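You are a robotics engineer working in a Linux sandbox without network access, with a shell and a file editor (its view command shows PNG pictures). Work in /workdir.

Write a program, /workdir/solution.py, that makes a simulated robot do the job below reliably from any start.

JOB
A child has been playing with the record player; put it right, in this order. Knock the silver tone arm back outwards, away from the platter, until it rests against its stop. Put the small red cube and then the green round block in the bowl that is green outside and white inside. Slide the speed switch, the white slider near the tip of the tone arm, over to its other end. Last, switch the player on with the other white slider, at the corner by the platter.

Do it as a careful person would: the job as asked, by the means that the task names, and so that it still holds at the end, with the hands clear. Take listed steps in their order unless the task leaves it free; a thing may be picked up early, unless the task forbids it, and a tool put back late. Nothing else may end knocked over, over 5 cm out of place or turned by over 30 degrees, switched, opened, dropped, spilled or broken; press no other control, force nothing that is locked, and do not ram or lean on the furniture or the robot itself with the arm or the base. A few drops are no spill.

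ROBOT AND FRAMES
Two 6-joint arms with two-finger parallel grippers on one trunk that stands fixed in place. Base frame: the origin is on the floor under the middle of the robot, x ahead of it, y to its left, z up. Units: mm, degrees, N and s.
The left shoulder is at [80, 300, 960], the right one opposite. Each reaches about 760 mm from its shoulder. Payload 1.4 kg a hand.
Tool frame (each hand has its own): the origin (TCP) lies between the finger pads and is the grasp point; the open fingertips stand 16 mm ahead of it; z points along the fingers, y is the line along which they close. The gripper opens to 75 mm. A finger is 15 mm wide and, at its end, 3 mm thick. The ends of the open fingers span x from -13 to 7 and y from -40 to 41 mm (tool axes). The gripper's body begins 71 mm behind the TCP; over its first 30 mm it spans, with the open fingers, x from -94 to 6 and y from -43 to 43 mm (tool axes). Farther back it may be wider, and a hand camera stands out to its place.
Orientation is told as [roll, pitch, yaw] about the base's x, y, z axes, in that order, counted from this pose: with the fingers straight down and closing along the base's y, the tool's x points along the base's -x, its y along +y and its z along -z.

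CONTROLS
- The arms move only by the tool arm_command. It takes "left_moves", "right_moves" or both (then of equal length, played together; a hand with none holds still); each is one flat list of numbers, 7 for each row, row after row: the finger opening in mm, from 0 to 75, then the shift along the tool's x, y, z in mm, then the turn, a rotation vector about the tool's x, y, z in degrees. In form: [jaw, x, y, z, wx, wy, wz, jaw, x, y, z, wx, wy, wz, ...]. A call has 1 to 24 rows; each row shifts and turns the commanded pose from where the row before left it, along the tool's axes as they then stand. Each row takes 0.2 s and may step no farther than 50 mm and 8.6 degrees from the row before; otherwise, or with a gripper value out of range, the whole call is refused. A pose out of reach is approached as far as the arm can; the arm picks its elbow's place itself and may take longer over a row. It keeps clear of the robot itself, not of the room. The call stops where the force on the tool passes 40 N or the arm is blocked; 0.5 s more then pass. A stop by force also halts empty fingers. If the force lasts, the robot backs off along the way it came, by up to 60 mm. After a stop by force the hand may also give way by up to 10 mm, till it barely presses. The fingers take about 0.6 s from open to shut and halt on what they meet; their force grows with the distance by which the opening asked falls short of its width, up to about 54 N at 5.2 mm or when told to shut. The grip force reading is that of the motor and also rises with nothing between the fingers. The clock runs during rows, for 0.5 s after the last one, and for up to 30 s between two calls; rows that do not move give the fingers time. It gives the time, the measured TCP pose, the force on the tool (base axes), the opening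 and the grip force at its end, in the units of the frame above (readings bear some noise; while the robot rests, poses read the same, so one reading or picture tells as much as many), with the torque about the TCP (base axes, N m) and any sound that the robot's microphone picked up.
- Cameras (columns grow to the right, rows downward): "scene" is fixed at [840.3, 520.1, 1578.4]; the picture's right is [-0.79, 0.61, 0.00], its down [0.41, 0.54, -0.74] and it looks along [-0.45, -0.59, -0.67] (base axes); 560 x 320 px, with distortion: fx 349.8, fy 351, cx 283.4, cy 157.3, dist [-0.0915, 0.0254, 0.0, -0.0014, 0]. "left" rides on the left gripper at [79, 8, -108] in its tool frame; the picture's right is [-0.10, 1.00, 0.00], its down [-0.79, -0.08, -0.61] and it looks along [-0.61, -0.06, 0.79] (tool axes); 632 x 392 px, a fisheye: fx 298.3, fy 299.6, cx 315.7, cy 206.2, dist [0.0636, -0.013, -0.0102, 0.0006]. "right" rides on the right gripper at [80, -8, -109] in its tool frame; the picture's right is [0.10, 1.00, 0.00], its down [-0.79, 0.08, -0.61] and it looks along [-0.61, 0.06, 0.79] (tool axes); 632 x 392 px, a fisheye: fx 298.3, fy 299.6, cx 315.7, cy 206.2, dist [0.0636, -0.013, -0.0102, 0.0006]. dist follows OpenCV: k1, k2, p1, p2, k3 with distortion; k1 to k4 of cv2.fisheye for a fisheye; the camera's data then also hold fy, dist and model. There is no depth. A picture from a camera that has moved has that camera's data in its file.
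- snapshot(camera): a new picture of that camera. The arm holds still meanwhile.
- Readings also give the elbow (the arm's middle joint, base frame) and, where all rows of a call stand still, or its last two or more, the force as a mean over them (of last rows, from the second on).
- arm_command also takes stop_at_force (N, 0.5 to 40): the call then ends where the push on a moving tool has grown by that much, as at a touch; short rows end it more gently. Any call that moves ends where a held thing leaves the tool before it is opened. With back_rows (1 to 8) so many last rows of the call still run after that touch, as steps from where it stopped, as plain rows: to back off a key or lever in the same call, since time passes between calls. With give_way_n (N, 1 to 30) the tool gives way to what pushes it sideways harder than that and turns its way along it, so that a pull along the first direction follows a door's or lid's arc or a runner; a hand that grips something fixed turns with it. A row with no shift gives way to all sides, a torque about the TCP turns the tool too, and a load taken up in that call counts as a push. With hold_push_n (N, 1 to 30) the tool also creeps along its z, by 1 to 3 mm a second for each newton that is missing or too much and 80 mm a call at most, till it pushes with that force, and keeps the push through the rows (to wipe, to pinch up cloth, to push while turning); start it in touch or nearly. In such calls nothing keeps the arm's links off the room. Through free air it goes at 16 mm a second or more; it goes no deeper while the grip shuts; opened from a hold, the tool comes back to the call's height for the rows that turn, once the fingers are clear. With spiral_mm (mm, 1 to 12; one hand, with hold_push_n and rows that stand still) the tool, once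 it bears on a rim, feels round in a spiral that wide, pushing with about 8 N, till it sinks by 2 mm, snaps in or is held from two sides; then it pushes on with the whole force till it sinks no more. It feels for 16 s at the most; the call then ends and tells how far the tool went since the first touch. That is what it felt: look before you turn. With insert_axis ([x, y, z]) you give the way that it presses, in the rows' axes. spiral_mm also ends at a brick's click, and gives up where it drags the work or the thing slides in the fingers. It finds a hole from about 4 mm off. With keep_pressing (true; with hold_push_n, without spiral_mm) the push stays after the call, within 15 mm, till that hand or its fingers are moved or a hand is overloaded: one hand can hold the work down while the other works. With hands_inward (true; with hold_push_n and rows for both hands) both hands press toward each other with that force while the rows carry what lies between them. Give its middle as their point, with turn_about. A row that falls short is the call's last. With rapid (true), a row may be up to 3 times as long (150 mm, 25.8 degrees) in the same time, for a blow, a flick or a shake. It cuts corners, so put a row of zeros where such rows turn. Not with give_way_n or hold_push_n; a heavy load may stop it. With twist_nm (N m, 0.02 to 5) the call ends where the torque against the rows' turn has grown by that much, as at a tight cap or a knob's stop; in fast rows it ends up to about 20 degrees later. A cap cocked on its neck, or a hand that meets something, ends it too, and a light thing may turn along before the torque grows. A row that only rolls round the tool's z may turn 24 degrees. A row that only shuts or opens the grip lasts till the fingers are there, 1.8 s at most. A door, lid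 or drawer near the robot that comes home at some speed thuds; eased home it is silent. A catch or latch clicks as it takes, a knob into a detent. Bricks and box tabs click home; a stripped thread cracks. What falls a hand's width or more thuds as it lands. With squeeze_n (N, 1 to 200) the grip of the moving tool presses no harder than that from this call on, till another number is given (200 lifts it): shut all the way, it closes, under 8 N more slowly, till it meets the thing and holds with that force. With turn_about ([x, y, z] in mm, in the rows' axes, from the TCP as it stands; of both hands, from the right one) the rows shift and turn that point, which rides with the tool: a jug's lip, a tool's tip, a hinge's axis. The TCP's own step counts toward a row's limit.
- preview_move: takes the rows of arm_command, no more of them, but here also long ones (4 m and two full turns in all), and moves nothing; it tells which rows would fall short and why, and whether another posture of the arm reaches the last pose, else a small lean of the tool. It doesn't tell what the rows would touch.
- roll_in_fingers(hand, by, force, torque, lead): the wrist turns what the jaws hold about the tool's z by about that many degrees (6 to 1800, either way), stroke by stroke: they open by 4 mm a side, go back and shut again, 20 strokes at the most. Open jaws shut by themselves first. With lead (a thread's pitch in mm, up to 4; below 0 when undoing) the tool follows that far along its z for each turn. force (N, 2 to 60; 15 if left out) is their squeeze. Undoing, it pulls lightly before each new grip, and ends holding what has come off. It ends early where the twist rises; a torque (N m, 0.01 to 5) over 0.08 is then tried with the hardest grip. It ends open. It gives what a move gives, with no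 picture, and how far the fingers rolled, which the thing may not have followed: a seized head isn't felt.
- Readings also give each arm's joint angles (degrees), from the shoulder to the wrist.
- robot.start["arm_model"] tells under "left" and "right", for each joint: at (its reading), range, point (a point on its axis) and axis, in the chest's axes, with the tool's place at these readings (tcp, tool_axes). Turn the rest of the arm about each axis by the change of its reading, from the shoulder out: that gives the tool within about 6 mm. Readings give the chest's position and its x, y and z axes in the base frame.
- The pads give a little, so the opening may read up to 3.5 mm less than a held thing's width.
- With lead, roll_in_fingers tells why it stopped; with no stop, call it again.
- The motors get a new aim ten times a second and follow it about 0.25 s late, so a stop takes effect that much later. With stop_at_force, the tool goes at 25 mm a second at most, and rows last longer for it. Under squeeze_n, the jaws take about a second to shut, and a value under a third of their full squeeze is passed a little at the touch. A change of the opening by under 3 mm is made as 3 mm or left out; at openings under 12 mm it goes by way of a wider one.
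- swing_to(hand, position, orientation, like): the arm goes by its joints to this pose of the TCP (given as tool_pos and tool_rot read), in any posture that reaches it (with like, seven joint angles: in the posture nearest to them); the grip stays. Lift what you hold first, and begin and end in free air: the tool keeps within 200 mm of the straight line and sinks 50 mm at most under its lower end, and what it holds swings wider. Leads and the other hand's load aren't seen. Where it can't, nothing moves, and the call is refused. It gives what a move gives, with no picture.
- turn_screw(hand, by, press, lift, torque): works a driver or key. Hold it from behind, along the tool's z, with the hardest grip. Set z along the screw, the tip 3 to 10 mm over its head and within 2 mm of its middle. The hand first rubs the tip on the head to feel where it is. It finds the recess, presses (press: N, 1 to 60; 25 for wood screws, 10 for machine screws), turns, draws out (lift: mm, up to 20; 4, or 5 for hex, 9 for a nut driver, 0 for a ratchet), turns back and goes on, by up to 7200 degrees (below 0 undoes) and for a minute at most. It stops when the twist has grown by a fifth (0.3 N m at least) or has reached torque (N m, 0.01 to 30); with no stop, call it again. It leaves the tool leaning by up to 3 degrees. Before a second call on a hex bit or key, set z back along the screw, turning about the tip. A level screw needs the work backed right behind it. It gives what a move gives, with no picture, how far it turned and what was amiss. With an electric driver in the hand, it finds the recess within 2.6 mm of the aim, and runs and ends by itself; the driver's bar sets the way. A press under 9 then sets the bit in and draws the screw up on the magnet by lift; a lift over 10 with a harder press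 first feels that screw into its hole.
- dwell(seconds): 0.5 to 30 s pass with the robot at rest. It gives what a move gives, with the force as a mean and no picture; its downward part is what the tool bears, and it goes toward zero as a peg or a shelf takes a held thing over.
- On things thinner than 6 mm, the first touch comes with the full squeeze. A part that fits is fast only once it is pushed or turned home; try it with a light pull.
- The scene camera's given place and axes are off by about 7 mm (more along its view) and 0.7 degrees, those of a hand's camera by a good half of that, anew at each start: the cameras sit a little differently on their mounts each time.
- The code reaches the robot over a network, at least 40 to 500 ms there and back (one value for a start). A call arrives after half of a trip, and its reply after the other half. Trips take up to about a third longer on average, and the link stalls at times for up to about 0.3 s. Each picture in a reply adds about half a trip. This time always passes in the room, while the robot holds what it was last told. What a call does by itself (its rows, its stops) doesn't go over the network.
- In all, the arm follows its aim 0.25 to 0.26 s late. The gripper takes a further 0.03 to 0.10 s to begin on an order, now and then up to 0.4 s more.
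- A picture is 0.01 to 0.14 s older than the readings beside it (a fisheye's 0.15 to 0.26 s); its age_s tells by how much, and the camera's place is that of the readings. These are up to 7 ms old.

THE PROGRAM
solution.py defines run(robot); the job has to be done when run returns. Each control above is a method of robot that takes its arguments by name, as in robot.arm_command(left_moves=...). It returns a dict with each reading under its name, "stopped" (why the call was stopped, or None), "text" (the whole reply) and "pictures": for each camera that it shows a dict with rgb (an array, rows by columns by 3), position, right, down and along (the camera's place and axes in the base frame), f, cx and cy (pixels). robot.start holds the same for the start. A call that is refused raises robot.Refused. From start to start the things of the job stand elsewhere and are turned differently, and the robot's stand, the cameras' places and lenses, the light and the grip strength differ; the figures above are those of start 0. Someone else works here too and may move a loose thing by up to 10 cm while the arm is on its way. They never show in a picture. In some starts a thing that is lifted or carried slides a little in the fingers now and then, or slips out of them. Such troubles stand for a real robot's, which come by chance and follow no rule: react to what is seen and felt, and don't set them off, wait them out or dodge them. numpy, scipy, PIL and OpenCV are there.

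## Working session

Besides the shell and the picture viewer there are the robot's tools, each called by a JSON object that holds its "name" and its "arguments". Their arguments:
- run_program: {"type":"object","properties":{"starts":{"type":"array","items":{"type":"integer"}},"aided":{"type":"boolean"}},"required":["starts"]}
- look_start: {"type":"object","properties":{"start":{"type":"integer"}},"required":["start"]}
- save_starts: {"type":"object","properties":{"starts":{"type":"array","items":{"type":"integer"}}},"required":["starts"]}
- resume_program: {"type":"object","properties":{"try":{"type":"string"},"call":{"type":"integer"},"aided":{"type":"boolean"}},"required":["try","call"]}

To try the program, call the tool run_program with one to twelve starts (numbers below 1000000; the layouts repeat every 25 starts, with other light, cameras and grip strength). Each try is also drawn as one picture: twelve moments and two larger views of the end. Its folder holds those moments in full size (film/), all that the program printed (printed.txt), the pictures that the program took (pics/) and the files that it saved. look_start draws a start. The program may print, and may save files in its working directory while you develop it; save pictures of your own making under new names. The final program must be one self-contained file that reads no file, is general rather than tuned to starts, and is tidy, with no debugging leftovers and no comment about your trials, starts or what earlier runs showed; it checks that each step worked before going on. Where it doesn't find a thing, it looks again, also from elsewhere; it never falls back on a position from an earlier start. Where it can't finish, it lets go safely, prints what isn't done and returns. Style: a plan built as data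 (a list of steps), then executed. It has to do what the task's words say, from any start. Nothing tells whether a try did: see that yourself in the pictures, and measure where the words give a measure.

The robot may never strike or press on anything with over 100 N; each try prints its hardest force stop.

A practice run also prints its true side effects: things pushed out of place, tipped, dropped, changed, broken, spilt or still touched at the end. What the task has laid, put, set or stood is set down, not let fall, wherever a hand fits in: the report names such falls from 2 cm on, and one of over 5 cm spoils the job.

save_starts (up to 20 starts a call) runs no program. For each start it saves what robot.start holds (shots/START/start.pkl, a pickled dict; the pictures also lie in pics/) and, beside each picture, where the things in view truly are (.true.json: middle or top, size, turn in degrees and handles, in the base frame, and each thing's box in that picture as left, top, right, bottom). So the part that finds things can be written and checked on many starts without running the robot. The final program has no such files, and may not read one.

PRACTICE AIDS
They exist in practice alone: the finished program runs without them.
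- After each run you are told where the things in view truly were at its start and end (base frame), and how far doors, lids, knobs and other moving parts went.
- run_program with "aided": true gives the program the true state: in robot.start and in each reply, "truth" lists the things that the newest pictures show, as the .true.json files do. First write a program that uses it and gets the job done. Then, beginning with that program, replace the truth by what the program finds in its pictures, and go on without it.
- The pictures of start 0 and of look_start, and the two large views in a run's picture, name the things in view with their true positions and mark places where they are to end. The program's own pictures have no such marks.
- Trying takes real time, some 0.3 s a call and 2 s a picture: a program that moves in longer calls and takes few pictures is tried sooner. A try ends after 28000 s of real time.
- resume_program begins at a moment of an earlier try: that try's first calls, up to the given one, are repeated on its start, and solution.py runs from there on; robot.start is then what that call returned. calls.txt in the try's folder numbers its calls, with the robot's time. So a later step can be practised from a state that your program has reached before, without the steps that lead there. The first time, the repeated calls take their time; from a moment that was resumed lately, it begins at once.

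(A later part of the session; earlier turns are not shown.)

View /workdir/tmp/a.png

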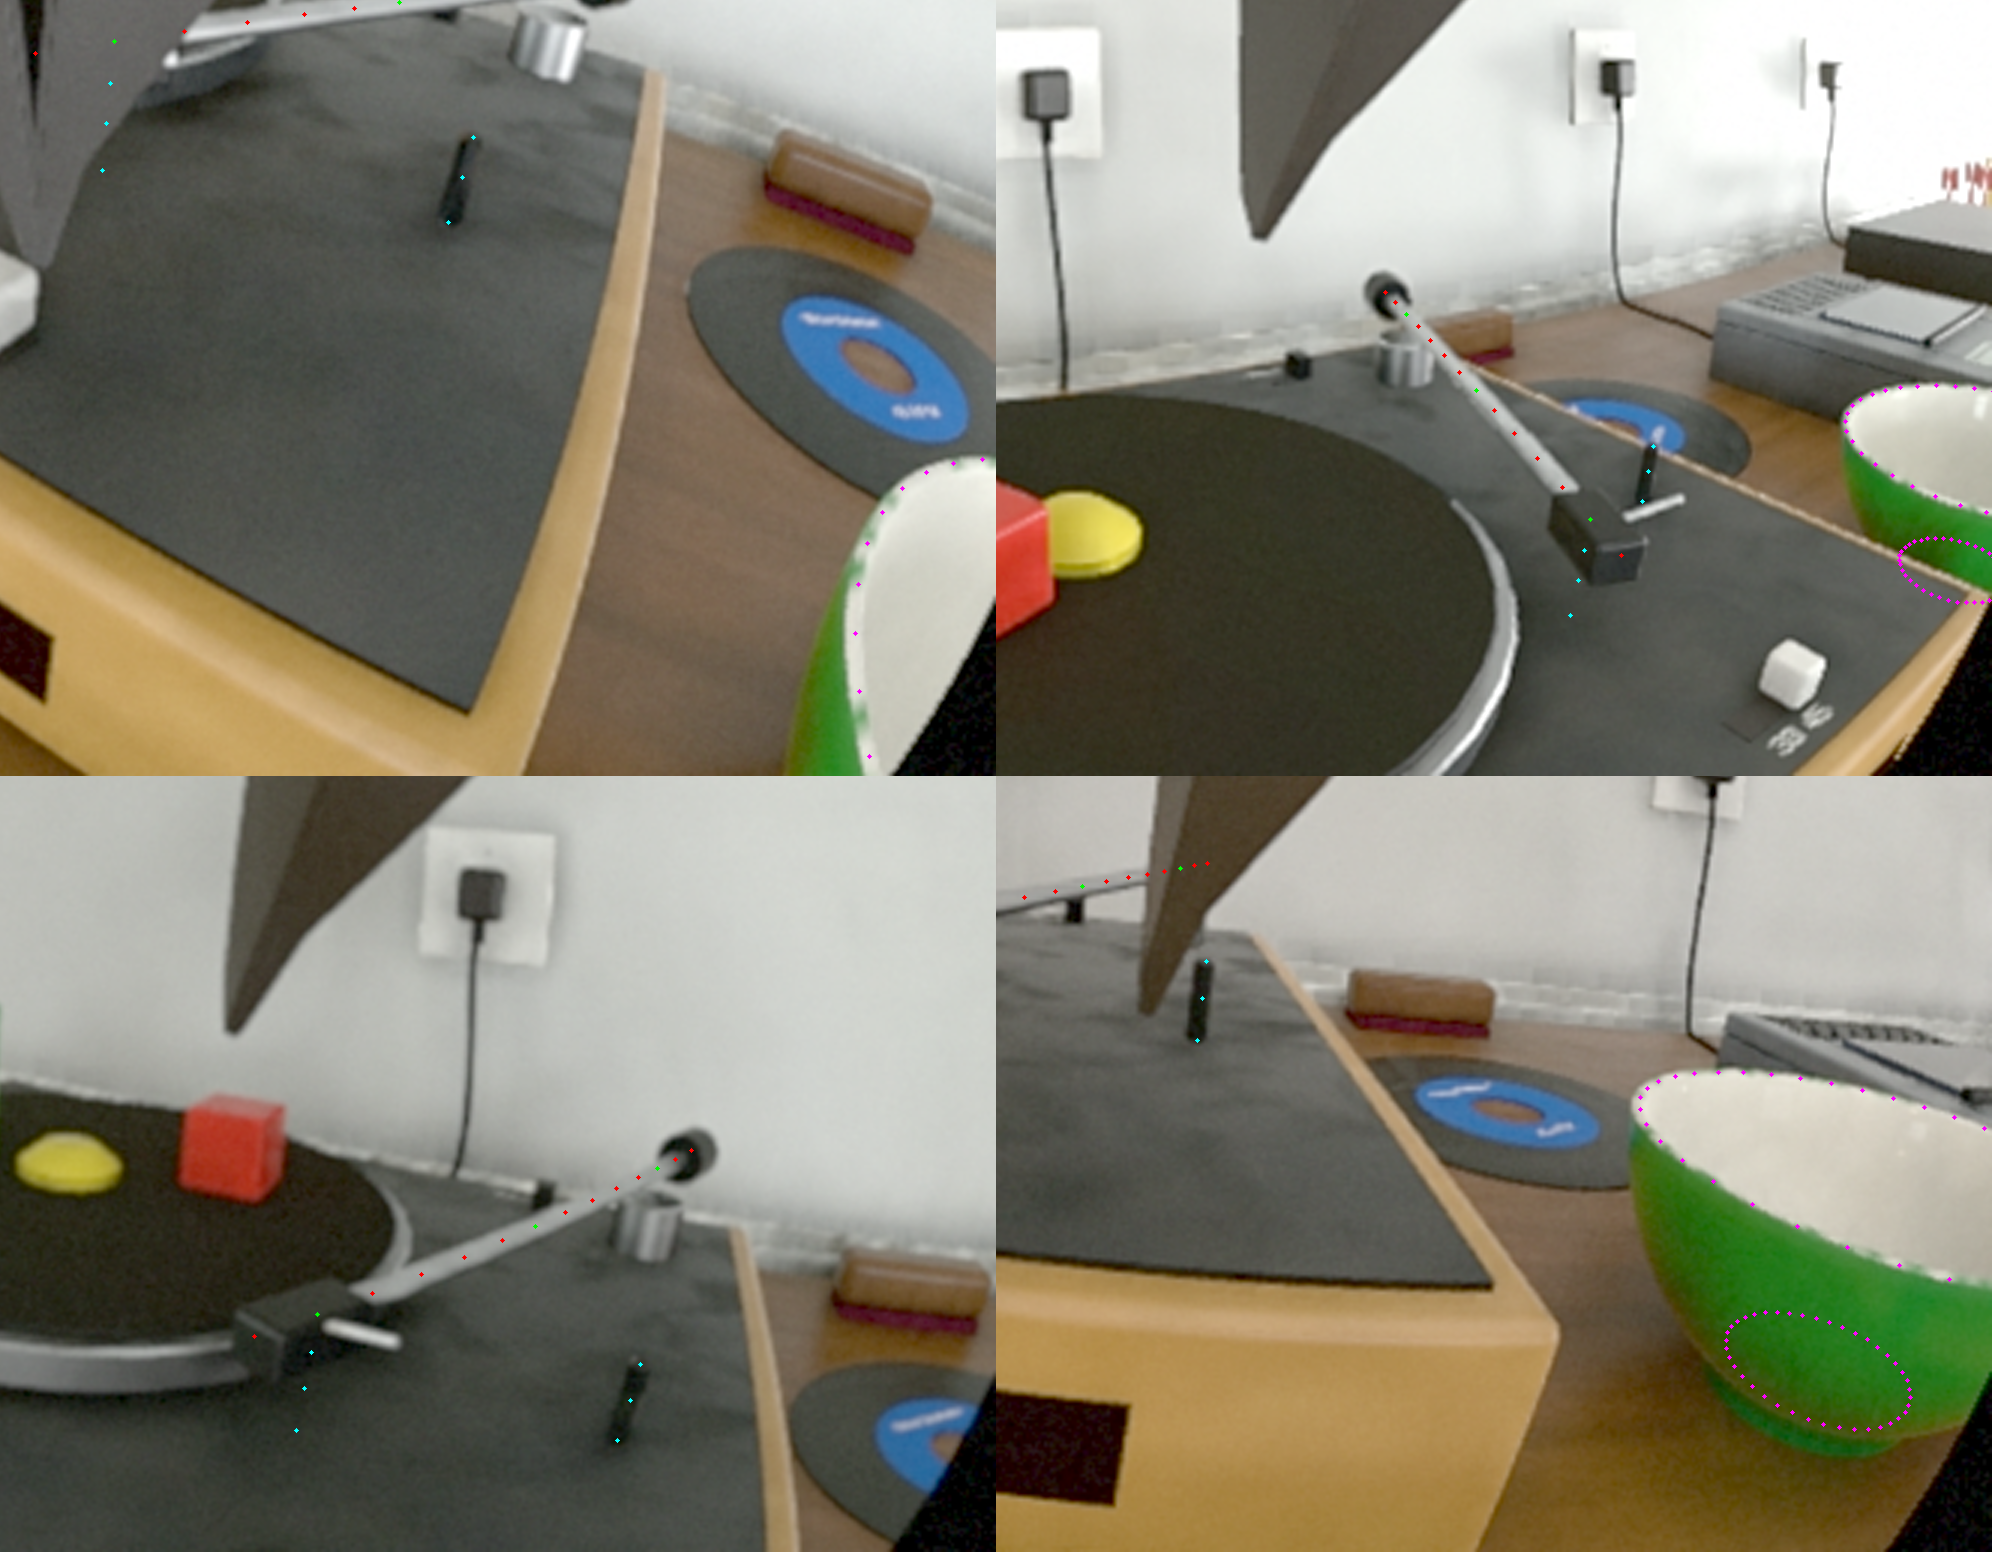

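```bash
cd /workdir && ls . src tmp runs shots | head -150 && cat src/base0.py && cat tmp/cam.py
```

```text
.:
pics
runs
shots
solution.py
src
start0
tmp

runs:
002_start5
003_start0
004_start0
005_start8
006_start11
006_start18
006_start3
006_start5

shots:
0
1
10
11
12
13
14
15
16
17
18
19
2
3
4
5
6
7
8
9

src:
base0.py
e1.py

tmp:
a.png
cam.py
f0.py
f1.py
fr.py
k.py
m0.png
m1.png
m2.png
m3.png
mont.py
ov.py
reg.pkl
tr.py
v0.py
v1.py
import numpy as np, cv2, pickle
from scipy.spatial.transform import Rotation as Rot
from scipy.optimize import least_squares
np.set_printoptions(precision=1,suppress=True,linewidth=200)
DOWN=np.diag([-1.,1,-1])
def rz(a): return Rot.from_euler('z',a,degrees=True).as_matrix()
def ry(a): return Rot.from_euler('y',a,degrees=True).as_matrix()
def rv(R): return Rot.from_matrix(R).as_rotvec(degrees=True)
def vr(v): return Rot.from_rotvec(v,degrees=True).as_matrix()
def att(head,tilt,roll=0): return rz(head)@ry(-tilt)@DOWN@rz(roll)
LOG=[]
class Arm:
    def __init__(s,robot,side):
        s.robot=robot;s.side=side;s.read(robot.start);s.cp=s.p.copy();s.cR=s.R.copy();s.jaw=75
        s.base=np.array([60,300 if side=='left' else -300,960.])
    def read(s,r):
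        s.r=r;s.p=np.array(r[s.side+'_tool_pos']);s.R=Rot.from_euler('xyz',r[s.side+'_tool_rot'],degrees=True).as_matrix()@DOWN
        s.F=np.array(r[s.side+'_wrist_force']);s.q=np.array(r[s.side+'_joint angles']);s.w=r[s.side+'_grip_width']
    def head(s,p): d=np.array(p)-s.base; return np.degrees(np.arctan2(d[1],d[0]))
    def go(s,p,R=None,jaw=None,step=35,still=0,**kw):
        p=np.array(p,float);R=s.cR if R is None else R
        if jaw is not None:s.jaw=jaw
        w=rv(s.cR.T@R);n=max(1,int(np.ceil(max(np.linalg.norm(p-s.cp)/step,np.linalg.norm(w)/7))))
        rows=[];Rc=s.cR
        for i in range(n):
            rows.append([s.jaw,*(Rc.T@(p-s.cp)/n),*(w/n)]);Rc=Rc@vr(w/n)
        rows+=[[s.jaw,0,0,0,0,0,0]]*still
        for i in range(0,len(rows),24):
            r=s.robot.arm_command(**{s.side+'_moves':[float(x) for x in np.ravel(rows[i:i+24])]},**kw)
            s.read(r)
        s.cp=p;s.cR=R
        print(s.side,'t',r['clock'],'cmd',p,'err',s.p-p,'rot',rv(s.R@R.T),'F',s.F,'w',s.w,'q',s.q,'stop',r['stopped'],list(r['pictures']))
        return r
    def snap(s,cam=None):
        r=s.robot.snapshot(camera=cam or s.side)
        LOG.append(dict(side=s.side,p=s.p,R=s.R,q=s.q,w=s.w,cp=s.cp,cR=s.cR,reply=r))
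        return r
def save(): pickle.dump(LOG,open('log.pkl','wb'))
def frame(robot):
    t=robot.start['truth']
    if isinstance(t,dict): t=t['things']
    T={x['name']:x for x in t}
    a=np.array(T['record player power switch']['centre']);b=np.array(T['record player speed switch']['centre'])
    v=(a-b)/np.linalg.norm(a-b);u=np.array([v[1],-v[0],0]);R=np.array([u,v,[0,0,1]]).T
    o=a+140*u-140*v-[0,0,4]
    return T,(lambda *p:o+R@np.array(p,float)),R
def ik(side,p,R):
    base=np.array([60,300 if side=='left' else -300,960.])
    w=np.array(p)-166.2*R[:,2]-44.2*R[:,0]-base
    az=np.arctan2(w[1],w[0]);e=np.array([np.cos(az),np.sin(az),0]);n=np.array([-e[1],e[0],0])
    z=R[:,2];d=z-(z@n)*n;d/=np.linalg.norm(d)
    j=w-74.1*d;r=j@e-20;h=j[2];D=np.hypot(r,h)
    if D>516.2: return None,D
    L1,L2=264.,252.3
    bend=np.degrees(np.arccos((D*D-L1*L1-L2*L2)/(2*L1*L2)))
    q2=np.degrees(np.arctan2(r,h)-np.arccos((D*D+L1*L1-L2*L2)/(2*L1*D)))
    q3=bend+13.8;q4=np.degrees(np.arctan2(d@e,d[2]))%360-q2-q3
    ax=np.cross(n,d)
    return np.array([np.degrees(az),q2,q3,q4,np.degrees(np.arcsin(z@n)),np.degrees(np.arctan2(np.cross(ax,R[:,0])@z,ax@R[:,0]))]),D
import numpy as np, cv2, pickle
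from scipy.spatial.transform import Rotation as Rot
from scipy.optimize import least_squares
np.set_printoptions(precision=1,suppress=True,linewidth=200)
def rv(R): return Rot.from_matrix(R).as_rotvec(degrees=True)
def vr(v): return Rot.from_rotvec(v,degrees=True).as_matrix()
class Cam:
    def __init__(s,pic):
        s.rgb=np.asarray(pic['rgb']);s.p=np.array(pic['position'],float)
        s.R=Rot.from_matrix(np.array([pic['right'],pic['down'],pic['along']]).T).as_matrix()
        s.f=np.array([pic['f'],pic['fy']]);s.c=np.array([pic['cx'],pic['cy']]);s.d=np.array(pic['dist']);s.fish=pic['model']=='fisheye'
    def pc(s,X):
        if s.fish:
            r=np.hypot(X[...,0],X[...,1])+1e-9;t=np.arctan2(r,X[...,2]);t2=t*t;k=s.d
            td=t*(1+t2*(k[0]+t2*(k[1]+t2*(k[2]+t2*k[3]))))
            return X[...,:2]*(td/r)[...,None]*s.f+s.c
        x=X[...,0]/X[...,2];y=X[...,1]/X[...,2];r2=x*x+y*y;k1,k2,p1,p2,k3=s.d
        g=1+r2*(k1+r2*(k2+r2*k3))
        return np.stack([x*g+2*p1*x*y+p2*(r2+2*x*x),y*g+p1*(r2+2*y*y)+2*p2*x*y],-1)*s.f+s.c
    def proj(s,P): return s.pc((np.asarray(P,float)-s.p)@s.R)
def pframe(things):
    T={x['name']:x for x in things}
    a=np.array(T['record player power switch']['centre']);b=np.array(T['record player speed switch']['centre'])
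    v=(a-b)/np.linalg.norm(a-b);u=np.array([v[1],-v[0],0]);R=np.array([u,v,[0,0,1]]).T
    return a+140*u-140*v-[0,0,4],R
def circ(r,z,c=(0,0),n=90):
    a=np.linspace(0,2*np.pi,n,endpoint=False);return np.stack([c[0]+r*np.cos(a),c[1]+r*np.sin(a),z+0*a],1)
def rect(u0,u1,v0,v1,z,n=40):
    C=np.array([[u0,v0,z],[u1,v0,z],[u1,v1,z],[u0,v1,z],[u0,v0,z]],float)
    return np.vstack([np.linspace(C[i],C[i+1],n) for i in range(4)])
```

```bash
cd /workdir && cat tmp/v0.py && cat tmp/v1.py && cat tmp/f1.py && cat tmp/tr.py && cat tmp/mont.py
```

```text
from cam import *
import glob
UP=np.array([0,0,1.])
def unit(v): return v/np.linalg.norm(v,axis=-1,keepdims=True)
def box(c,size): return np.array(c,float)+np.array([[x,y,z] for x in(-.5,.5) for y in(-.5,.5) for z in(-.5,.5)])*size
def outline(c,corners,spacing=5):
    rel=corners-c.p
    axis=-UP if rel[:,2].max()<-5 else unit(rel.mean(0))
    a=unit(np.cross(axis,[0.01,1,0.3]));flat=(rel/(rel@axis)[:,None])@np.array([a,np.cross(axis,a)]).T
    h=cv2.convexHull(flat.astype(np.float32),returnPoints=False)[:,0];h=np.r_[h,h[0]]
    ring=corners[h];s=np.r_[0,np.cumsum(np.linalg.norm(np.diff(ring,axis=0),axis=1))]
    at=lambda t:np.stack([np.interp(t,s,ring[:,k],period=s[-1]) for k in range(3)],1)
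    t=np.linspace(0,s[-1],600);px=c.proj(at(t));l=np.r_[0,np.cumsum(np.linalg.norm(np.diff(px,axis=0),axis=1))]
    area=np.sum(px[:-1,0]*px[1:,1]-px[1:,0]*px[:-1,1])
    t=np.interp(np.linspace(0,l[-1],int(np.clip(l[-1]/spacing,16,600)),endpoint=False)+1,l,t)
    d=unit(c.proj(at(t+.3))-c.proj(at(t-.3)))
    k=np.clip(np.searchsorted(s,t)-1,0,len(s)-2);w=(t-s[k])/(s[k+1]-s[k])
    return at(t),np.sign(area)*np.stack([d[:,1],-d[:,0]],1),(h[k],h[k+1],w[:,None])
def grip_mask(c,Rt,pt,w):
    m=np.zeros(c.rgb.shape[:2],np.uint8)
    for sg in(-1,1):
        P=np.array([[x,sg*(w/2+y),z] for x,y,z in[(4,0,17),(4,3,17),(-10,0,17),(-10,3,17),(-10,0,-58),(-10,28,-58),(-70,0,-58),(-70,28,-58),(-10,26,-35)]])
        cv2.fillConvexPoly(m,cv2.convexHull(c.proj(pt+P@Rt.T).astype(np.int32)),1)
    P=box((-44,0,-85),(100,110,50));cv2.fillConvexPoly(m,cv2.convexHull(c.proj(pt+P@Rt.T).astype(np.int32)),1)
    return cv2.dilate(m,np.ones((13,13),np.uint8))
def shade(P): return P.mean(-1)
def t_border(i,o,i1,o1):
    return (o1[...,0]-i1[...,0])*((i[...,0]-i[...,2]<0.25*i[...,0]+6)&(o[...,0]>1.4*i[...,0]+10)&(o[...,0]-o[...,2]>0.28*o[...,0]))
def t_mat(i,o,i1,o1):
    return (shade(o1)-shade(i1))*((np.ptp(o,axis=-1)<0.3*o.max(-1)+5)&(i.max(-1)<70))
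def t_rim(i,o,i1,o1):
    return (shade(i1)-shade(o1))*((np.ptp(i,axis=-1)<0.3*i.max(-1)+5)&(np.ptp(o,axis=-1)<0.3*o.max(-1)+8))
def t_cap(i,o,i1,o1):
    return (i1[...,1]-o1[...,1])*((i[...,1]>0.7*i[...,0])&(i[...,2]<0.6*i[...,1])&(i[...,0]>0.9*i[...,1])&(o.max(-1)<.5*i[...,1]))
def search(c,X,n,test,L,minr):
    px=c.proj(X);t=np.arange(-L-3,L+4)
    g=(px[:,None]+t[None,:,None]*n[:,None]).astype(np.float32)
    P=cv2.remap(c.img,g[...,0],g[...,1],cv2.INTER_LINEAR)
    ok=cv2.remap(c.free,g[...,0],g[...,1],cv2.INTER_NEAREST)>0
    r=test(P[:,:-4],P[:,4:],P[:,1:-3],P[:,3:-1])*(ok[:,:-4]&ok[:,4:]);t=t[2:-2]
    peak=(r[:,1:-1]>=r[:,:-2])&(r[:,1:-1]>=r[:,2:])
    k=np.argmax(r[:,1:-1]*peak*(1-.5*(t[1:-1]/L)**2),1)+1;I=np.arange(len(X))
    a,b,d=r[I,k-1],r[I,k],r[I,k+1];good=(b>minr)&peak[I,k-1]
    off=t[k]+np.where((a>0)&(d>0),.5*(a-d)/np.minimum(a-2*b+d,-1e-3),0)
    return px+off[:,None]*n,good
PAR=dict(u0=-160,u1=160,v0=-240,v1=160,zd=0,rm=117,zm0=13,rp=122,zp0=1,zp1=12,rc=17.5,zc1=20,rc2=8,zc2=25,ku=14,kv=10,kz=10)
def bodies(p):
    return [(box(((p['u0']+p['u1'])/2,(p['v0']+p['v1'])/2,p['zd']-.25),(p['u1']-p['u0'],p['v1']-p['v0'],.5)),t_border,20,1),
      (np.vstack([circ(p['rm'],p['zm0']),circ(p['rm'],15)]),t_mat,12,.5),
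      (np.vstack([circ(p['rp'],p['zp0']),circ(p['rp'],p['zp1'])]),t_rim,8,.5),
      (np.vstack([circ(p['rc'],15,n=30),circ(p['rc'],p['zc1'],n=30),circ(p['rc2'],p['zc2'],n=30)]),t_cap,25,1),
      (box((-140,140,p['kz']/2),(p['ku'],p['kv'],p['kz'])),t_rim,30,1),(box((-140,-146,p['kz']/2),(p['ku'],p['kv'],p['kz'])),t_rim,30,1)]
def register(c,p,sched=((40,[0,3]),(25,[0,3]),(14,[0,3]),(8,[0,1,2,3]),(4,range(6)),(3,range(6)))):
    B=bodies(p)
    for L,use in sched:
        M=[]
        for bi in use:
            C,test,minr,w=B[bi]
            X,n,idx=outline(c,C,3 if bi>2 else 5);f,g=search(c,X,n,test,L,minr)
            M.append((X[g],n[g],f[g],np.full(g.sum(),w),bi,[a[g] for a in idx]))
        X,n,f,w=[np.concatenate([m[k] for m in M]) for k in range(4)]
        def res(x): return np.r_[w*np.sum((c.pc((X-c.p0-x[3:])@(c.R0@vr(x[:3])))-f)*n,1),x[:3]/3,x[3:]/8]
        x=least_squares(res,np.r_[rv(c.R0.T@c.R),c.p-c.p0],loss='cauchy',f_scale=max(.6,L/6)).x
        c.R=c.R0@vr(x[:3]);c.p=c.p0+x[3:]
    c.M=M;return res(x)[:-6]
def load(pat):
    for d in sorted(sum([glob.glob(p) for p in pat],[])):
        L=pickle.load(open(d+'/log.pkl','rb'));s=int(d.split('start')[1])
        import tr;o,RP=pframe(tr.truth(s%25).values())
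        for i,e in enumerate(L):
            (name,pic),=e['reply']['pictures'].items()
            if name=='scene':continue
            c=Cam(pic);c.free=1-grip_mask(c,e['R'],e['p'],e['w']);c.img=cv2.GaussianBlur(c.rgb.astype(np.float32),(0,0),.6)
            c.mR=e['R'].T@c.R;c.mp=e['R'].T@(c.p-e['p'])
            c.p=RP.T@(c.p-o);c.R=RP.T@c.R;c.p0=c.p;c.R0=c.R;c.e=e;c.name=f'{s} {name} {i}';c.s=s;c.o=o;c.RP=RP
            yield c
if __name__=='__main__':
    C=list(load(['runs/004*','runs/005*','runs/006*']));p=dict(PAR)
    C=[c for c in C if c.p[2]>30 and np.linalg.norm(c.p)<600]
    for it in range(3):
        for c in C: c.r=register(c,p) if it==0 else register(c,p,((5,range(6)),(3,range(6))))
        G=[c for c in C if (abs(c.r)<1).sum()>130];keys=list(p)
        def res(x):
            B=bodies(dict(zip(keys,x[:len(keys)])));out=[]
            for i,c in enumerate(G):
                y=x[len(keys)+6*i:][:6];R=c.R@vr(y[:3])
                for X,n,f,w,bi,(a,b,t) in c.M:
                    X=B[bi][0][a]*(1-t)+B[bi][0][b]*t;out.append(w*np.sum((c.pc((X-c.p-y[3:])@R)-f)*n,1))
            return np.concatenate(out)
        x=least_squares(res,np.r_[list(p.values()),np.zeros(6*len(G))],loss='cauchy',f_scale=.6,max_nfev=10).x
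        p=dict(zip(keys,np.round(x[:len(keys)],2).tolist()));print(len(G),len(C),p)
    ims=[]
    for c in C:
        c.r=register(c,p,((3,range(6)),))
        Rt=c.R@c.mR.T;pt=c.p-Rt@c.mp;R0=c.R0@c.mR.T;p0=c.p0-R0@c.mp
        print(c.name,(abs(c.r)<1).sum(),len(c.r),'%.2f'%np.median(abs(c.r)),'tcp',p0.round(),'d',pt-p0,'rot(tool)',rv(R0.T@Rt))
    pickle.dump((C,p),open('tmp/reg.pkl','wb'))
import v0,tr
from v0 import *
C,p=pickle.load(open('tmp/reg.pkl','rb'))
C=[c for c in C if (abs(c.r)<1).sum()>150 and c.s!=8]
p.update(zm1=15,zc0=15,kz0=0,zd0=-3.2,bias=0,ku_=-140,kv1=140,kv2=-146);del p['u0'],p['v0'],p['v1']
def t_red(i,o,i1,o1):
    f=lambda P:P[...,0]-(P[...,1]+P[...,2])/2
    return np.linalg.norm(i1-o1,axis=-1)*((f(i)>.4*i[...,0])&(f(o)<.4*f(i)))
def t_green(i,o,i1,o1):
    f=lambda P:P[...,1]-P[...,0]
    return np.linalg.norm(i1-o1,axis=-1)*((f(i)>.4*i[...,1])&(f(o)<.4*f(i)))
TR={s:tr.truth(s) for s in {c.s for c in C}}
def blocks(c):
    T=TR[c.s];f=lambda q:c.RP.T@(np.array(q)-c.o)
    a=f(T['cube block']['centre']);b=f(T['round block']['centre']);a[2]=30
    return [(box((0,0,0),(29.5,29.5,30))@(c.RP.T@vr([0,0,T['cube block']['yaw']])).T+a,t_red,25,.6),(np.vstack([circ(15,15,b,30),circ(15,75,b,30)]),t_green,25,.6)]
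def bodies(p):
    return [(box(((-160+p['u1'])/2,-40,(p['zd']+p['zd0'])/2),(p['u1']+160,400,p['zd']-p['zd0'])),t_border,20,1),
      (np.vstack([circ(p['rm'],p['zm0']),circ(p['rm'],p['zm1'])]),t_mat,12,.4),
      (np.vstack([circ(p['rp'],p['zp0']),circ(p['rp'],p['zp1'])]),t_rim,8,.4),
      (np.vstack([circ(p['rc'],p['zc0'],n=30),circ(p['rc'],p['zc1'],n=30),circ(p['rc2'],p['zc2'],n=30)]),t_cap,25,1),
      (box((p['ku_'],p['kv1'],(p['kz']+p['kz0'])/2),(p['ku'],p['kv'],p['kz']-p['kz0'])),t_rim,30,1),(box((p['ku_'],p['kv2'],(p['kz']+p['kz0'])/2),(p['ku'],p['kv'],p['kz']-p['kz0'])),t_rim,30,1)]
SS=sorted(TR)
for it in range(3):
    for c in C:
        c.bl=blocks(c);v0.bodies=lambda p:bodies(p)+c.bl
        register(c,p,((3,range(8)),))
    keys=list(p);nk=len(keys)+4*len(SS)
    def res(x):
        q=dict(zip(keys,x));B0=bodies(q);out=[]
        for i,c in enumerate(C):
            y=x[nk+6*i:][:6];R=c.R@vr(y[:3]);B=B0+c.bl;dd=x[len(keys)+4*SS.index(c.s):][:4]
            for X,n,f,w,bi,(a,b,t) in c.M:
                X=B[bi][0][a]*(1-t)+B[bi][0][b]*t
                if bi>5:X=X+np.r_[dd[2*(bi-6):][:2],0]
                out.append(w*(np.sum((c.pc((X-c.p-y[3:])@R)-f)*n,1)+q['bias']*[-1,-1,1,1,1,1,0,0][bi]))
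        return np.concatenate(out)
    x=least_squares(res,np.r_[list(p.values()),np.zeros(4*len(SS)+6*len(C))],loss='cauchy',f_scale=.4,max_nfev=8).x
    p=dict(zip(keys,np.round(x[:len(keys)],2).tolist()))
print(p,x[len(keys):nk])
from v0 import *
V=[]
def mount(st,side):
    c=Cam(st['pictures'][side]);R=Rot.from_euler('xyz',st[side+'_tool_rot'],degrees=True).as_matrix()@np.diag([-1.,1,-1])
    return R.T@c.R,R.T@(c.p-st[side+'_tool_pos']),c
ST={s:pickle.load(open(f'shots/{s}/start.pkl','rb')) for s in range(20)}
for s in range(20):
    for side in('left','right'):
        R,p,c=mount(ST[s],side);c.R0,c.p0=R,p;c.key=(s,side);c.w=ST[s][side+'_grip_width'];V.append(c)
        if s<3:print(s,side,p,c.f,c.c)
for c in load(['runs/004*','runs/005*','runs/006*']):
    side=c.name.split()[1];c.R0,c.p0,_=mount(ST[c.s],side);c.key=(c.s,side);c.w=c.e['w'];V.append(c)
for c in V: c.img=cv2.GaussianBlur(c.rgb.astype(np.float32),(0,0),.6);c.free=np.ones(c.rgb.shape[:2],np.uint8)
keys=sorted({c.key for c in V})
# far inner base, far inner tip, near inner tip, near outer tip, knee1, knee2, corner
F0=np.array([[-42,0,-20],[-7,0,16],[5,0,16],[5,2.5,16],[6,5,-11],[6,22,-46],[6,23,-55.]])
def t_f(i,o,i1,o1): return (o1[...,0]-i1[...,0])*((i[...,0]-i[...,2]<0.35*i[...,0]+6)&(o[...,0]>1.5*i[...,0]+10))
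def pts(F,w,sg,k,t): return (F[k]*(1-t)+F[k+1]*t+[0,w/2,0])*np.stack([sg*0+1,sg,sg*0+1],1)
K,Tt,SG=[],[],[]
for sg in(-1,1):
    for k,n in enumerate((10,3,3,6,10,3)):
        for t in (np.arange(n)+1)/(n+1):K.append(k);Tt.append([t if k!=2 else .5]);SG.append(sg)
K,Tt,SG=map(np.array,(K,Tt,SG))
F=F0.copy();E={k:np.zeros(6) for k in keys}
def r1(c,F,e):
    g,n,f=c.m
    return np.sum((c.pc((pts(F,c.w,SG[g],K[g],Tt[g])-c.p0-e[3:])@c.R0@vr(e[:3]))-f)*n,1)
rob=lambda r,s:np.sign(r)*s*np.sqrt(np.log1p((r/s)**2))
for L in (14,10,6,4,3,3,3):
    for c in V:
        e=E[c.key];c.R=c.R0@vr(e[:3]);c.p=c.p0+e[3:]
        X=pts(F,c.w,SG,K,Tt);d=unit(c.proj(pts(F,c.w,SG,K,Tt+.01))-c.proj(X));n=np.stack([d[:,1],-d[:,0]],1)*SG[:,None]
        f,g=search(c,X,n,t_f,L,20)
        if c.w<10:g&=K>2
        c.m=(g,n[g],f[g])
    def res(x):
        F=F0+x[:21].reshape(7,3);Es=dict(zip(keys,x[21:].reshape(-1,6)))
        return np.concatenate([rob(r1(c,F,Es[c.key]),L/6)/.6 for c in V]+[x[:21]/4,F[:3,1]/.05,(F[2:4,2]-16)/.5,(x[21:].reshape(-1,6)/[.25,.25,.25,2.3,2.3,2.3]).ravel()])
    x0=np.r_[(F-F0).ravel(),np.ravel([E[k] for k in keys])]
    N=len(res(x0));S=np.zeros((N,len(x0)),bool);S[:,:21]=1;i=0
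    for c in V: m=c.m[0].sum();j=21+6*keys.index(c.key);S[i:i+m,j:j+6]=1;i+=m
    S[N-6*len(keys):,21:]=np.eye(6*len(keys))
    x=least_squares(res,x0,jac_sparsity=S,max_nfev=15,x_scale='jac').x
    F=F0+x[:21].reshape(7,3);E=dict(zip(keys,x[21:].reshape(-1,6)))
print(F)
A=np.array([E[k] for k in keys]);np.set_printoptions(precision=2);print(A.mean(0),A.std(0))
for k in keys:
    if k[0] in(0,3,5,8,11,18):r=np.concatenate([r1(c,F,E[k]) for c in V if c.key==k]);print(k,E[k],len(r),'%.2f'%np.median(abs(r)))
import json,pickle,numpy as np
def truth(s):
    T={}
    for c in ('scene','left','right'):
        for t in json.load(open(f'shots/{s}/pics/000_{c}.true.json'))['things']: T[t['name']]=t
    return T
if __name__=='__main__':
  np.set_printoptions(precision=1,suppress=True)
  for s in range(20):
    T=truth(s)
    d=pickle.load(open(f'shots/{s}/start.pkl','rb'))
    ps=T.get('record player power switch');ss=T['record player speed switch'];ta=T['record player tone arm']
    v=np.array(ps['centre'])-ss['centre']; L=np.linalg.norm(v); v/=L
    u=np.array([v[1],-v[0],0]);R=np.array([u,v,[0,0,1]])
    o=np.array(ps['centre'])+140*u-140*v
    yaw=np.degrees(np.arctan2(u[1],u[0]))
    f=lambda p:R@(np.array(p)-o)
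    print(s,'o',o,'yaw %.1f'%yaw,'L %.1f'%L,'plat',f(T['record player platter']['pivot']) if 'record player platter' in T else None,'spd',f(ss['centre']),ss['now'],ps['now'],'piv',f(ta['pivot']),'h',f(ta['handles'][0]),ta['now'],'cube',f(T['cube block']['centre']),'rb',f(T['round block']['centre']),'bowl',f(T['cereal bowl']['centre']),T['cereal bowl']['centre'], d['left_tool_pos'],d['left_tool_rot'])
import sys,cv2,numpy as np,os
out=sys.argv[1];cols=int(sys.argv[2]);fs=sys.argv[3:]
ims=[]
for f in fs:
    im=cv2.imread(f);im=cv2.resize(im,(632,392),interpolation=cv2.INTER_CUBIC)
    cv2.putText(im,f.split('/')[1][:14]+' '+os.path.basename(f)[:-4],(5,20),0,0.6,(0,255,255),2);ims.append(im)
while len(ims)%cols: ims.append(np.zeros_like(ims[0]))
cv2.imwrite(out,np.vstack([np.hstack(ims[i:i+cols]) for i in range(0,len(ims),cols)]))
```

```bash
cd /workdir && cat src/e1.py && cat tmp/k.py
```

```text
def run(robot):
    T,W,RP=frame(robot);FR=[]
    rng=np.random.default_rng(int(abs(W(0,0,0)[0]*7)))
    yaw=np.degrees(np.arctan2(RP[1,0],RP[0,0]))
    for side in ('left','right'):
        a=Arm(robot,side)
        def G(p,t,h=None,snap=True,**k):
            for t in range(t,60,4):
                R=att(a.head(p) if h is None else h,t);q,D=ik(side,p,R)
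                if q is not None and q[3]<84 and D<511:
                    q0=ik(side,a.p,a.R)[0]
                    a.go(p,R,still=2,**k)
                    FR.append((side,q0,q,ik(side,a.p,a.R)[0],a.F,a.q))
                    if snap:a.snap()
                    return True
        def home():
            h=a.head(np.array(robot.start[side+'_tool_pos']))
            p=a.base+rz(h)@[380,0,90];R=att(h,40)
            r=robot.swing_to(hand=side,position=list(p),orientation=list(Rot.from_matrix(R@DOWN).as_euler('xyz',degrees=True)))
            a.read(r);a.cp=p;a.cR=R;print('swing',r['clock'],a.p-p,rv(a.R@R.T),r['stopped'])
        home();a.go(a.cp,jaw=75);a.snap()
        if side=='left':
            G(W(-230,90,170),22)
            G(W(-140,140,50),24,yaw,jaw=36)
            G(W(-140,100,130),30,snap=False)
            G(W(-80,20,110),44,jaw=60)
            G(W(-130,-90,110),44,jaw=0)
        else:
            G(W(-230,-170,170),22)
            G(W(-140,-146,55),26,yaw,jaw=36)
            G(W(-150,-100,110),40,jaw=60)
            b=np.array(T['cereal bowl']['centre'])
            G(b+[-20,0,130],25,jaw=30)
        home()
        c=a.base+rz(a.head(a.cp))@[560,0,70]
        G(c,44,snap=False)
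        for i in range(10): G(c+rng.uniform(-1,1,3)*(20 if i%2 else 5),44,snap=False,step=8)
        home()
    a.snap('scene')
    save();pickle.dump((FR,robot.start),open('fr.pkl','wb'))
from v0 import *
def T(R=np.eye(3),p=(0,0,0)):
    M=np.eye(4);M[:3,:3]=R;M[:3,3]=p;return M
def fk(q): return T(vr([0,0,q[0]]))@T(vr([0,q[1],0]),(20,0,0))@T(vr([0,q[2]-13.8,0]),(0,0,264))@T(vr([0,q[3]+13.8,0]),(0,0,252.3))@T(vr([-q[4],0,0]),(0,0,74.1))@T(vr([0,0,q[5]]))@T(p=(44.2,0,166.2))
A=[];b=[]
for s in (3,5,11,18):
    FR,_=pickle.load(open(f'runs/006_start{s}/fr.pkl','rb'))
    for side,q0,qc,q,F,_ in FR:
        J=np.array([np.r_[(fk(q+.01*e)-fk(q))[:3,3]/1000,np.radians(rv(fk(q+.01*e)[:3,:3]@fk(q)[:3,:3].T))]/np.radians(.01) for e in np.eye(6)]).T
        A.append((np.linalg.inv(J.T)*np.radians(q-qc))[:3]);b.append(F)
A=np.vstack(A);b=np.concatenate(b);k=np.linalg.lstsq(A,b,rcond=None)[0];print(k,np.std(A@k-b),np.std(b))
# tone arm tube height
C,p=pickle.load(open('tmp/reg.pkl','rb'))
ims=[]
for nm in ('0 right 11','0 left 5','18 right 8','3 right 7'):
    c=[c for c in C if c.name==nm][0]
    im=cv2.resize((255*(c.rgb[...,::-1]/255.)**.55).astype(np.uint8),None,fx=3,fy=3,interpolation=cv2.INTER_CUBIC)
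    d=np.array([-np.cos(np.radians(22)),np.sin(np.radians(22)),0])
    def dot(P,col):
        for x in np.reshape(c.proj(P),(-1,2)): cv2.circle(im,tuple(((x+.5)*3).astype(int)),2,col,-1)
    for l in range(-40,230,20): dot(np.array([110,-200,30])+l*d,(0,0,255) if l%100 else (0,255,0))
    for z in (-2,10,20): dot([-40,-200,z],(255,255,0));dot(np.array([110,-200,z])+200*d,(255,255,0))
    import tr;bw=c.RP.T@(np.array(tr.truth(c.s)['cereal bowl']['centre'])-c.o)
    for r,z in ((74,-1),(30,-62)): dot(circ(r,z,bw,40),(255,0,255))
    ims.append(im[::-1,::-1][400:1176,900:])
cv2.imwrite('tmp/a.png',np.vstack([np.hstack(ims[:2]),np.hstack(ims[2:])]))
```

```bash
cd /workdir && ls runs/006_start3 runs/006_start3/pics && python3 tmp/mont.py tmp/m0.png 3 $(ls runs/006_start3/pics/*.png | head -12) && cat shots/3/pics/000_scene.true.json | head -c 5000
```

```text
runs/006_start3:
calls.txt
film
film.png
fr.pkl
log.pkl
pics
printed.txt
solution.py

runs/006_start3/pics:
000_left.json
000_left.png
000_right.json
000_right.png
000_scene.json
000_scene.png
003_left.json
003_left.png
005_left.json
005_left.png
008_left.json
008_left.png
011_left.json
011_left.png
014_left.json
014_left.png
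034_right.json
034_right.png
037_right.json
037_right.png
039_right.json
039_right.png
042_right.json
042_right.png
044_right.json
044_right.png
062_scene.json
062_scene.png
{"time_s": 0.0, "things": [{"name": "record player tone arm", "centre": [730.0, 69.0, 902.0], "handles": [[608.0, 104.0, 903.0]], "moves": "turns", "axis": [0.0, 0.0, -1.0], "pivot": [803.0, 48.0, 894.0], "now": 22.0, "shut_open": [0.0, 47.0], "box": [168, 170, 257, 193]}, {"name": "cube block", "centre": [719.0, 172.0, 904.0], "size": [30.0, 30.0, 30.0], "yaw": 103.0, "tilt": 0, "foot_top_z": [889.0, 919.0], "box": [203, 205, 217, 221]}, {"name": "cereal bowl", "centre": [605.0, -155.0, 838.0], "size": [150.0, 148.0, 68.0], "yaw": 116.0, "tilt": 0, "foot_top_z": [804.0, 872.0], "box": [229, 113, 273, 149]}, {"name": "round block", "centre": [604.0, 302.0, 919.0], "size": [30.0, 30.0, 60.0], "yaw": -146.0, "tilt": 0, "foot_top_z": [889.0, 949.0], "box": [245, 244, 259, 264]}, {"name": "record player speed switch", "centre": [549.0, 75.0, 878.0], "handles": [[549.0, 75.0, 879.0]], "moves": "slides", "axis": [0.11, -0.99, 0.0], "now": 16.0, "shut_open": [0.0, 16.0]}, {"name": "record player power switch", "centre": [518.0, 359.0, 878.0], "handles": [[518.0, 359.0, 879.0]], "moves": "slides", "axis": [0.11, -0.99, 0.0], "now": 0.0, "shut_open": [0.0, 16.0], "box": [286, 277, 292, 283]}, {"name": "cassette recorder record button", "centre": [624.0, -293.0, 862.0], "handles": [[624.0, -293.0, 865.0]], "moves": "slides", "axis": [0.0, 0.0, -1.0], "now": -0.0, "shut_open": [0.0, 3.0], "box": [241, 100, 250, 106]}, {"name": "cassette recorder rewind button", "centre": [627.0, -323.0, 862.0], "handles": [[627.0, -323.0, 865.0]], "moves": "slides", "axis": [0.0, 0.0, -1.0], "now": -0.0, "shut_open": [0.0, 3.0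], "box": [240, 95, 248, 101]}, {"name": "cassette recorder play button", "centre": [630.0, -353.0, 862.0], "handles": [[630.0, -353.0, 865.0]], "moves": "slides", "axis": [0.0, 0.0, -1.0], "now": -0.0, "shut_open": [0.0, 3.0], "box": [240, 90, 247, 96]}, {"name": "cassette recorder stop button", "centre": [634.0, -382.0, 862.0], "handles": [[634.0, -382.0, 865.0]], "moves": "slides", "axis": [0.0, 0.0, -1.0], "now": -0.0, "shut_open": [0.0, 3.0], "box": [240, 85, 247, 91]}, {"name": "cassette recorder eject button", "centre": [637.0, -412.0, 862.0], "handles": [[637.0, -412.0, 865.0]], "moves": "slides", "axis": [0.0, 0.0, -1.0], "now": -0.0, "shut_open": [0.0, 3.0], "box": [239, 80, 246, 85]}, {"name": "record player platter", "centre": [672.0, 235.0, 881.0], "moves": "turns", "axis": [0.0, 0.0, -1.0], "pivot": [672.0, 235.0, 874.0], "now": -0.0, "shut_open": [0.0, 360.0], "box": [180, 195, 275, 285]}, {"name": "record player", "centre": [676.0, 196.0, 849.0], "size": [420.0, 340.0, 90.0], "yaw": -84.0, "tilt": 0, "foot_top_z": [804.0, 894.0], "box": [162, 157, 303, 320]}, {"name": "cassette", "centre": [614.0, -530.0, 808.0], "size": [100.0, 64.0, 9.0], "yaw": -78.0, "tilt": 0, "foot_top_z": [804.0, 813.0], "box": [240, 65, 259, 83]}, {"name": "cassette recorder", "centre": [735.0, -341.0, 831.0], "size": [160.0, 260.0, 55.0], "yaw": -84.0, "tilt": 0, "foot_top_z": [804.0, 859.0], "box": [182, 79, 254, 126]}, {"name": "cassette recorder lid", "centre": [749.0, -340.0, 862.0], "handles": [[711.0, -344.0, 866.0]], "moves": "turns", "axis": [-0.11, 0.99, 0.0], "pivot": [796.0, -334.0, 862.0], "now": 0.4, "shut_open": [0.0, 95.0], "box": [200, 85, 225, 109]}]}
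```

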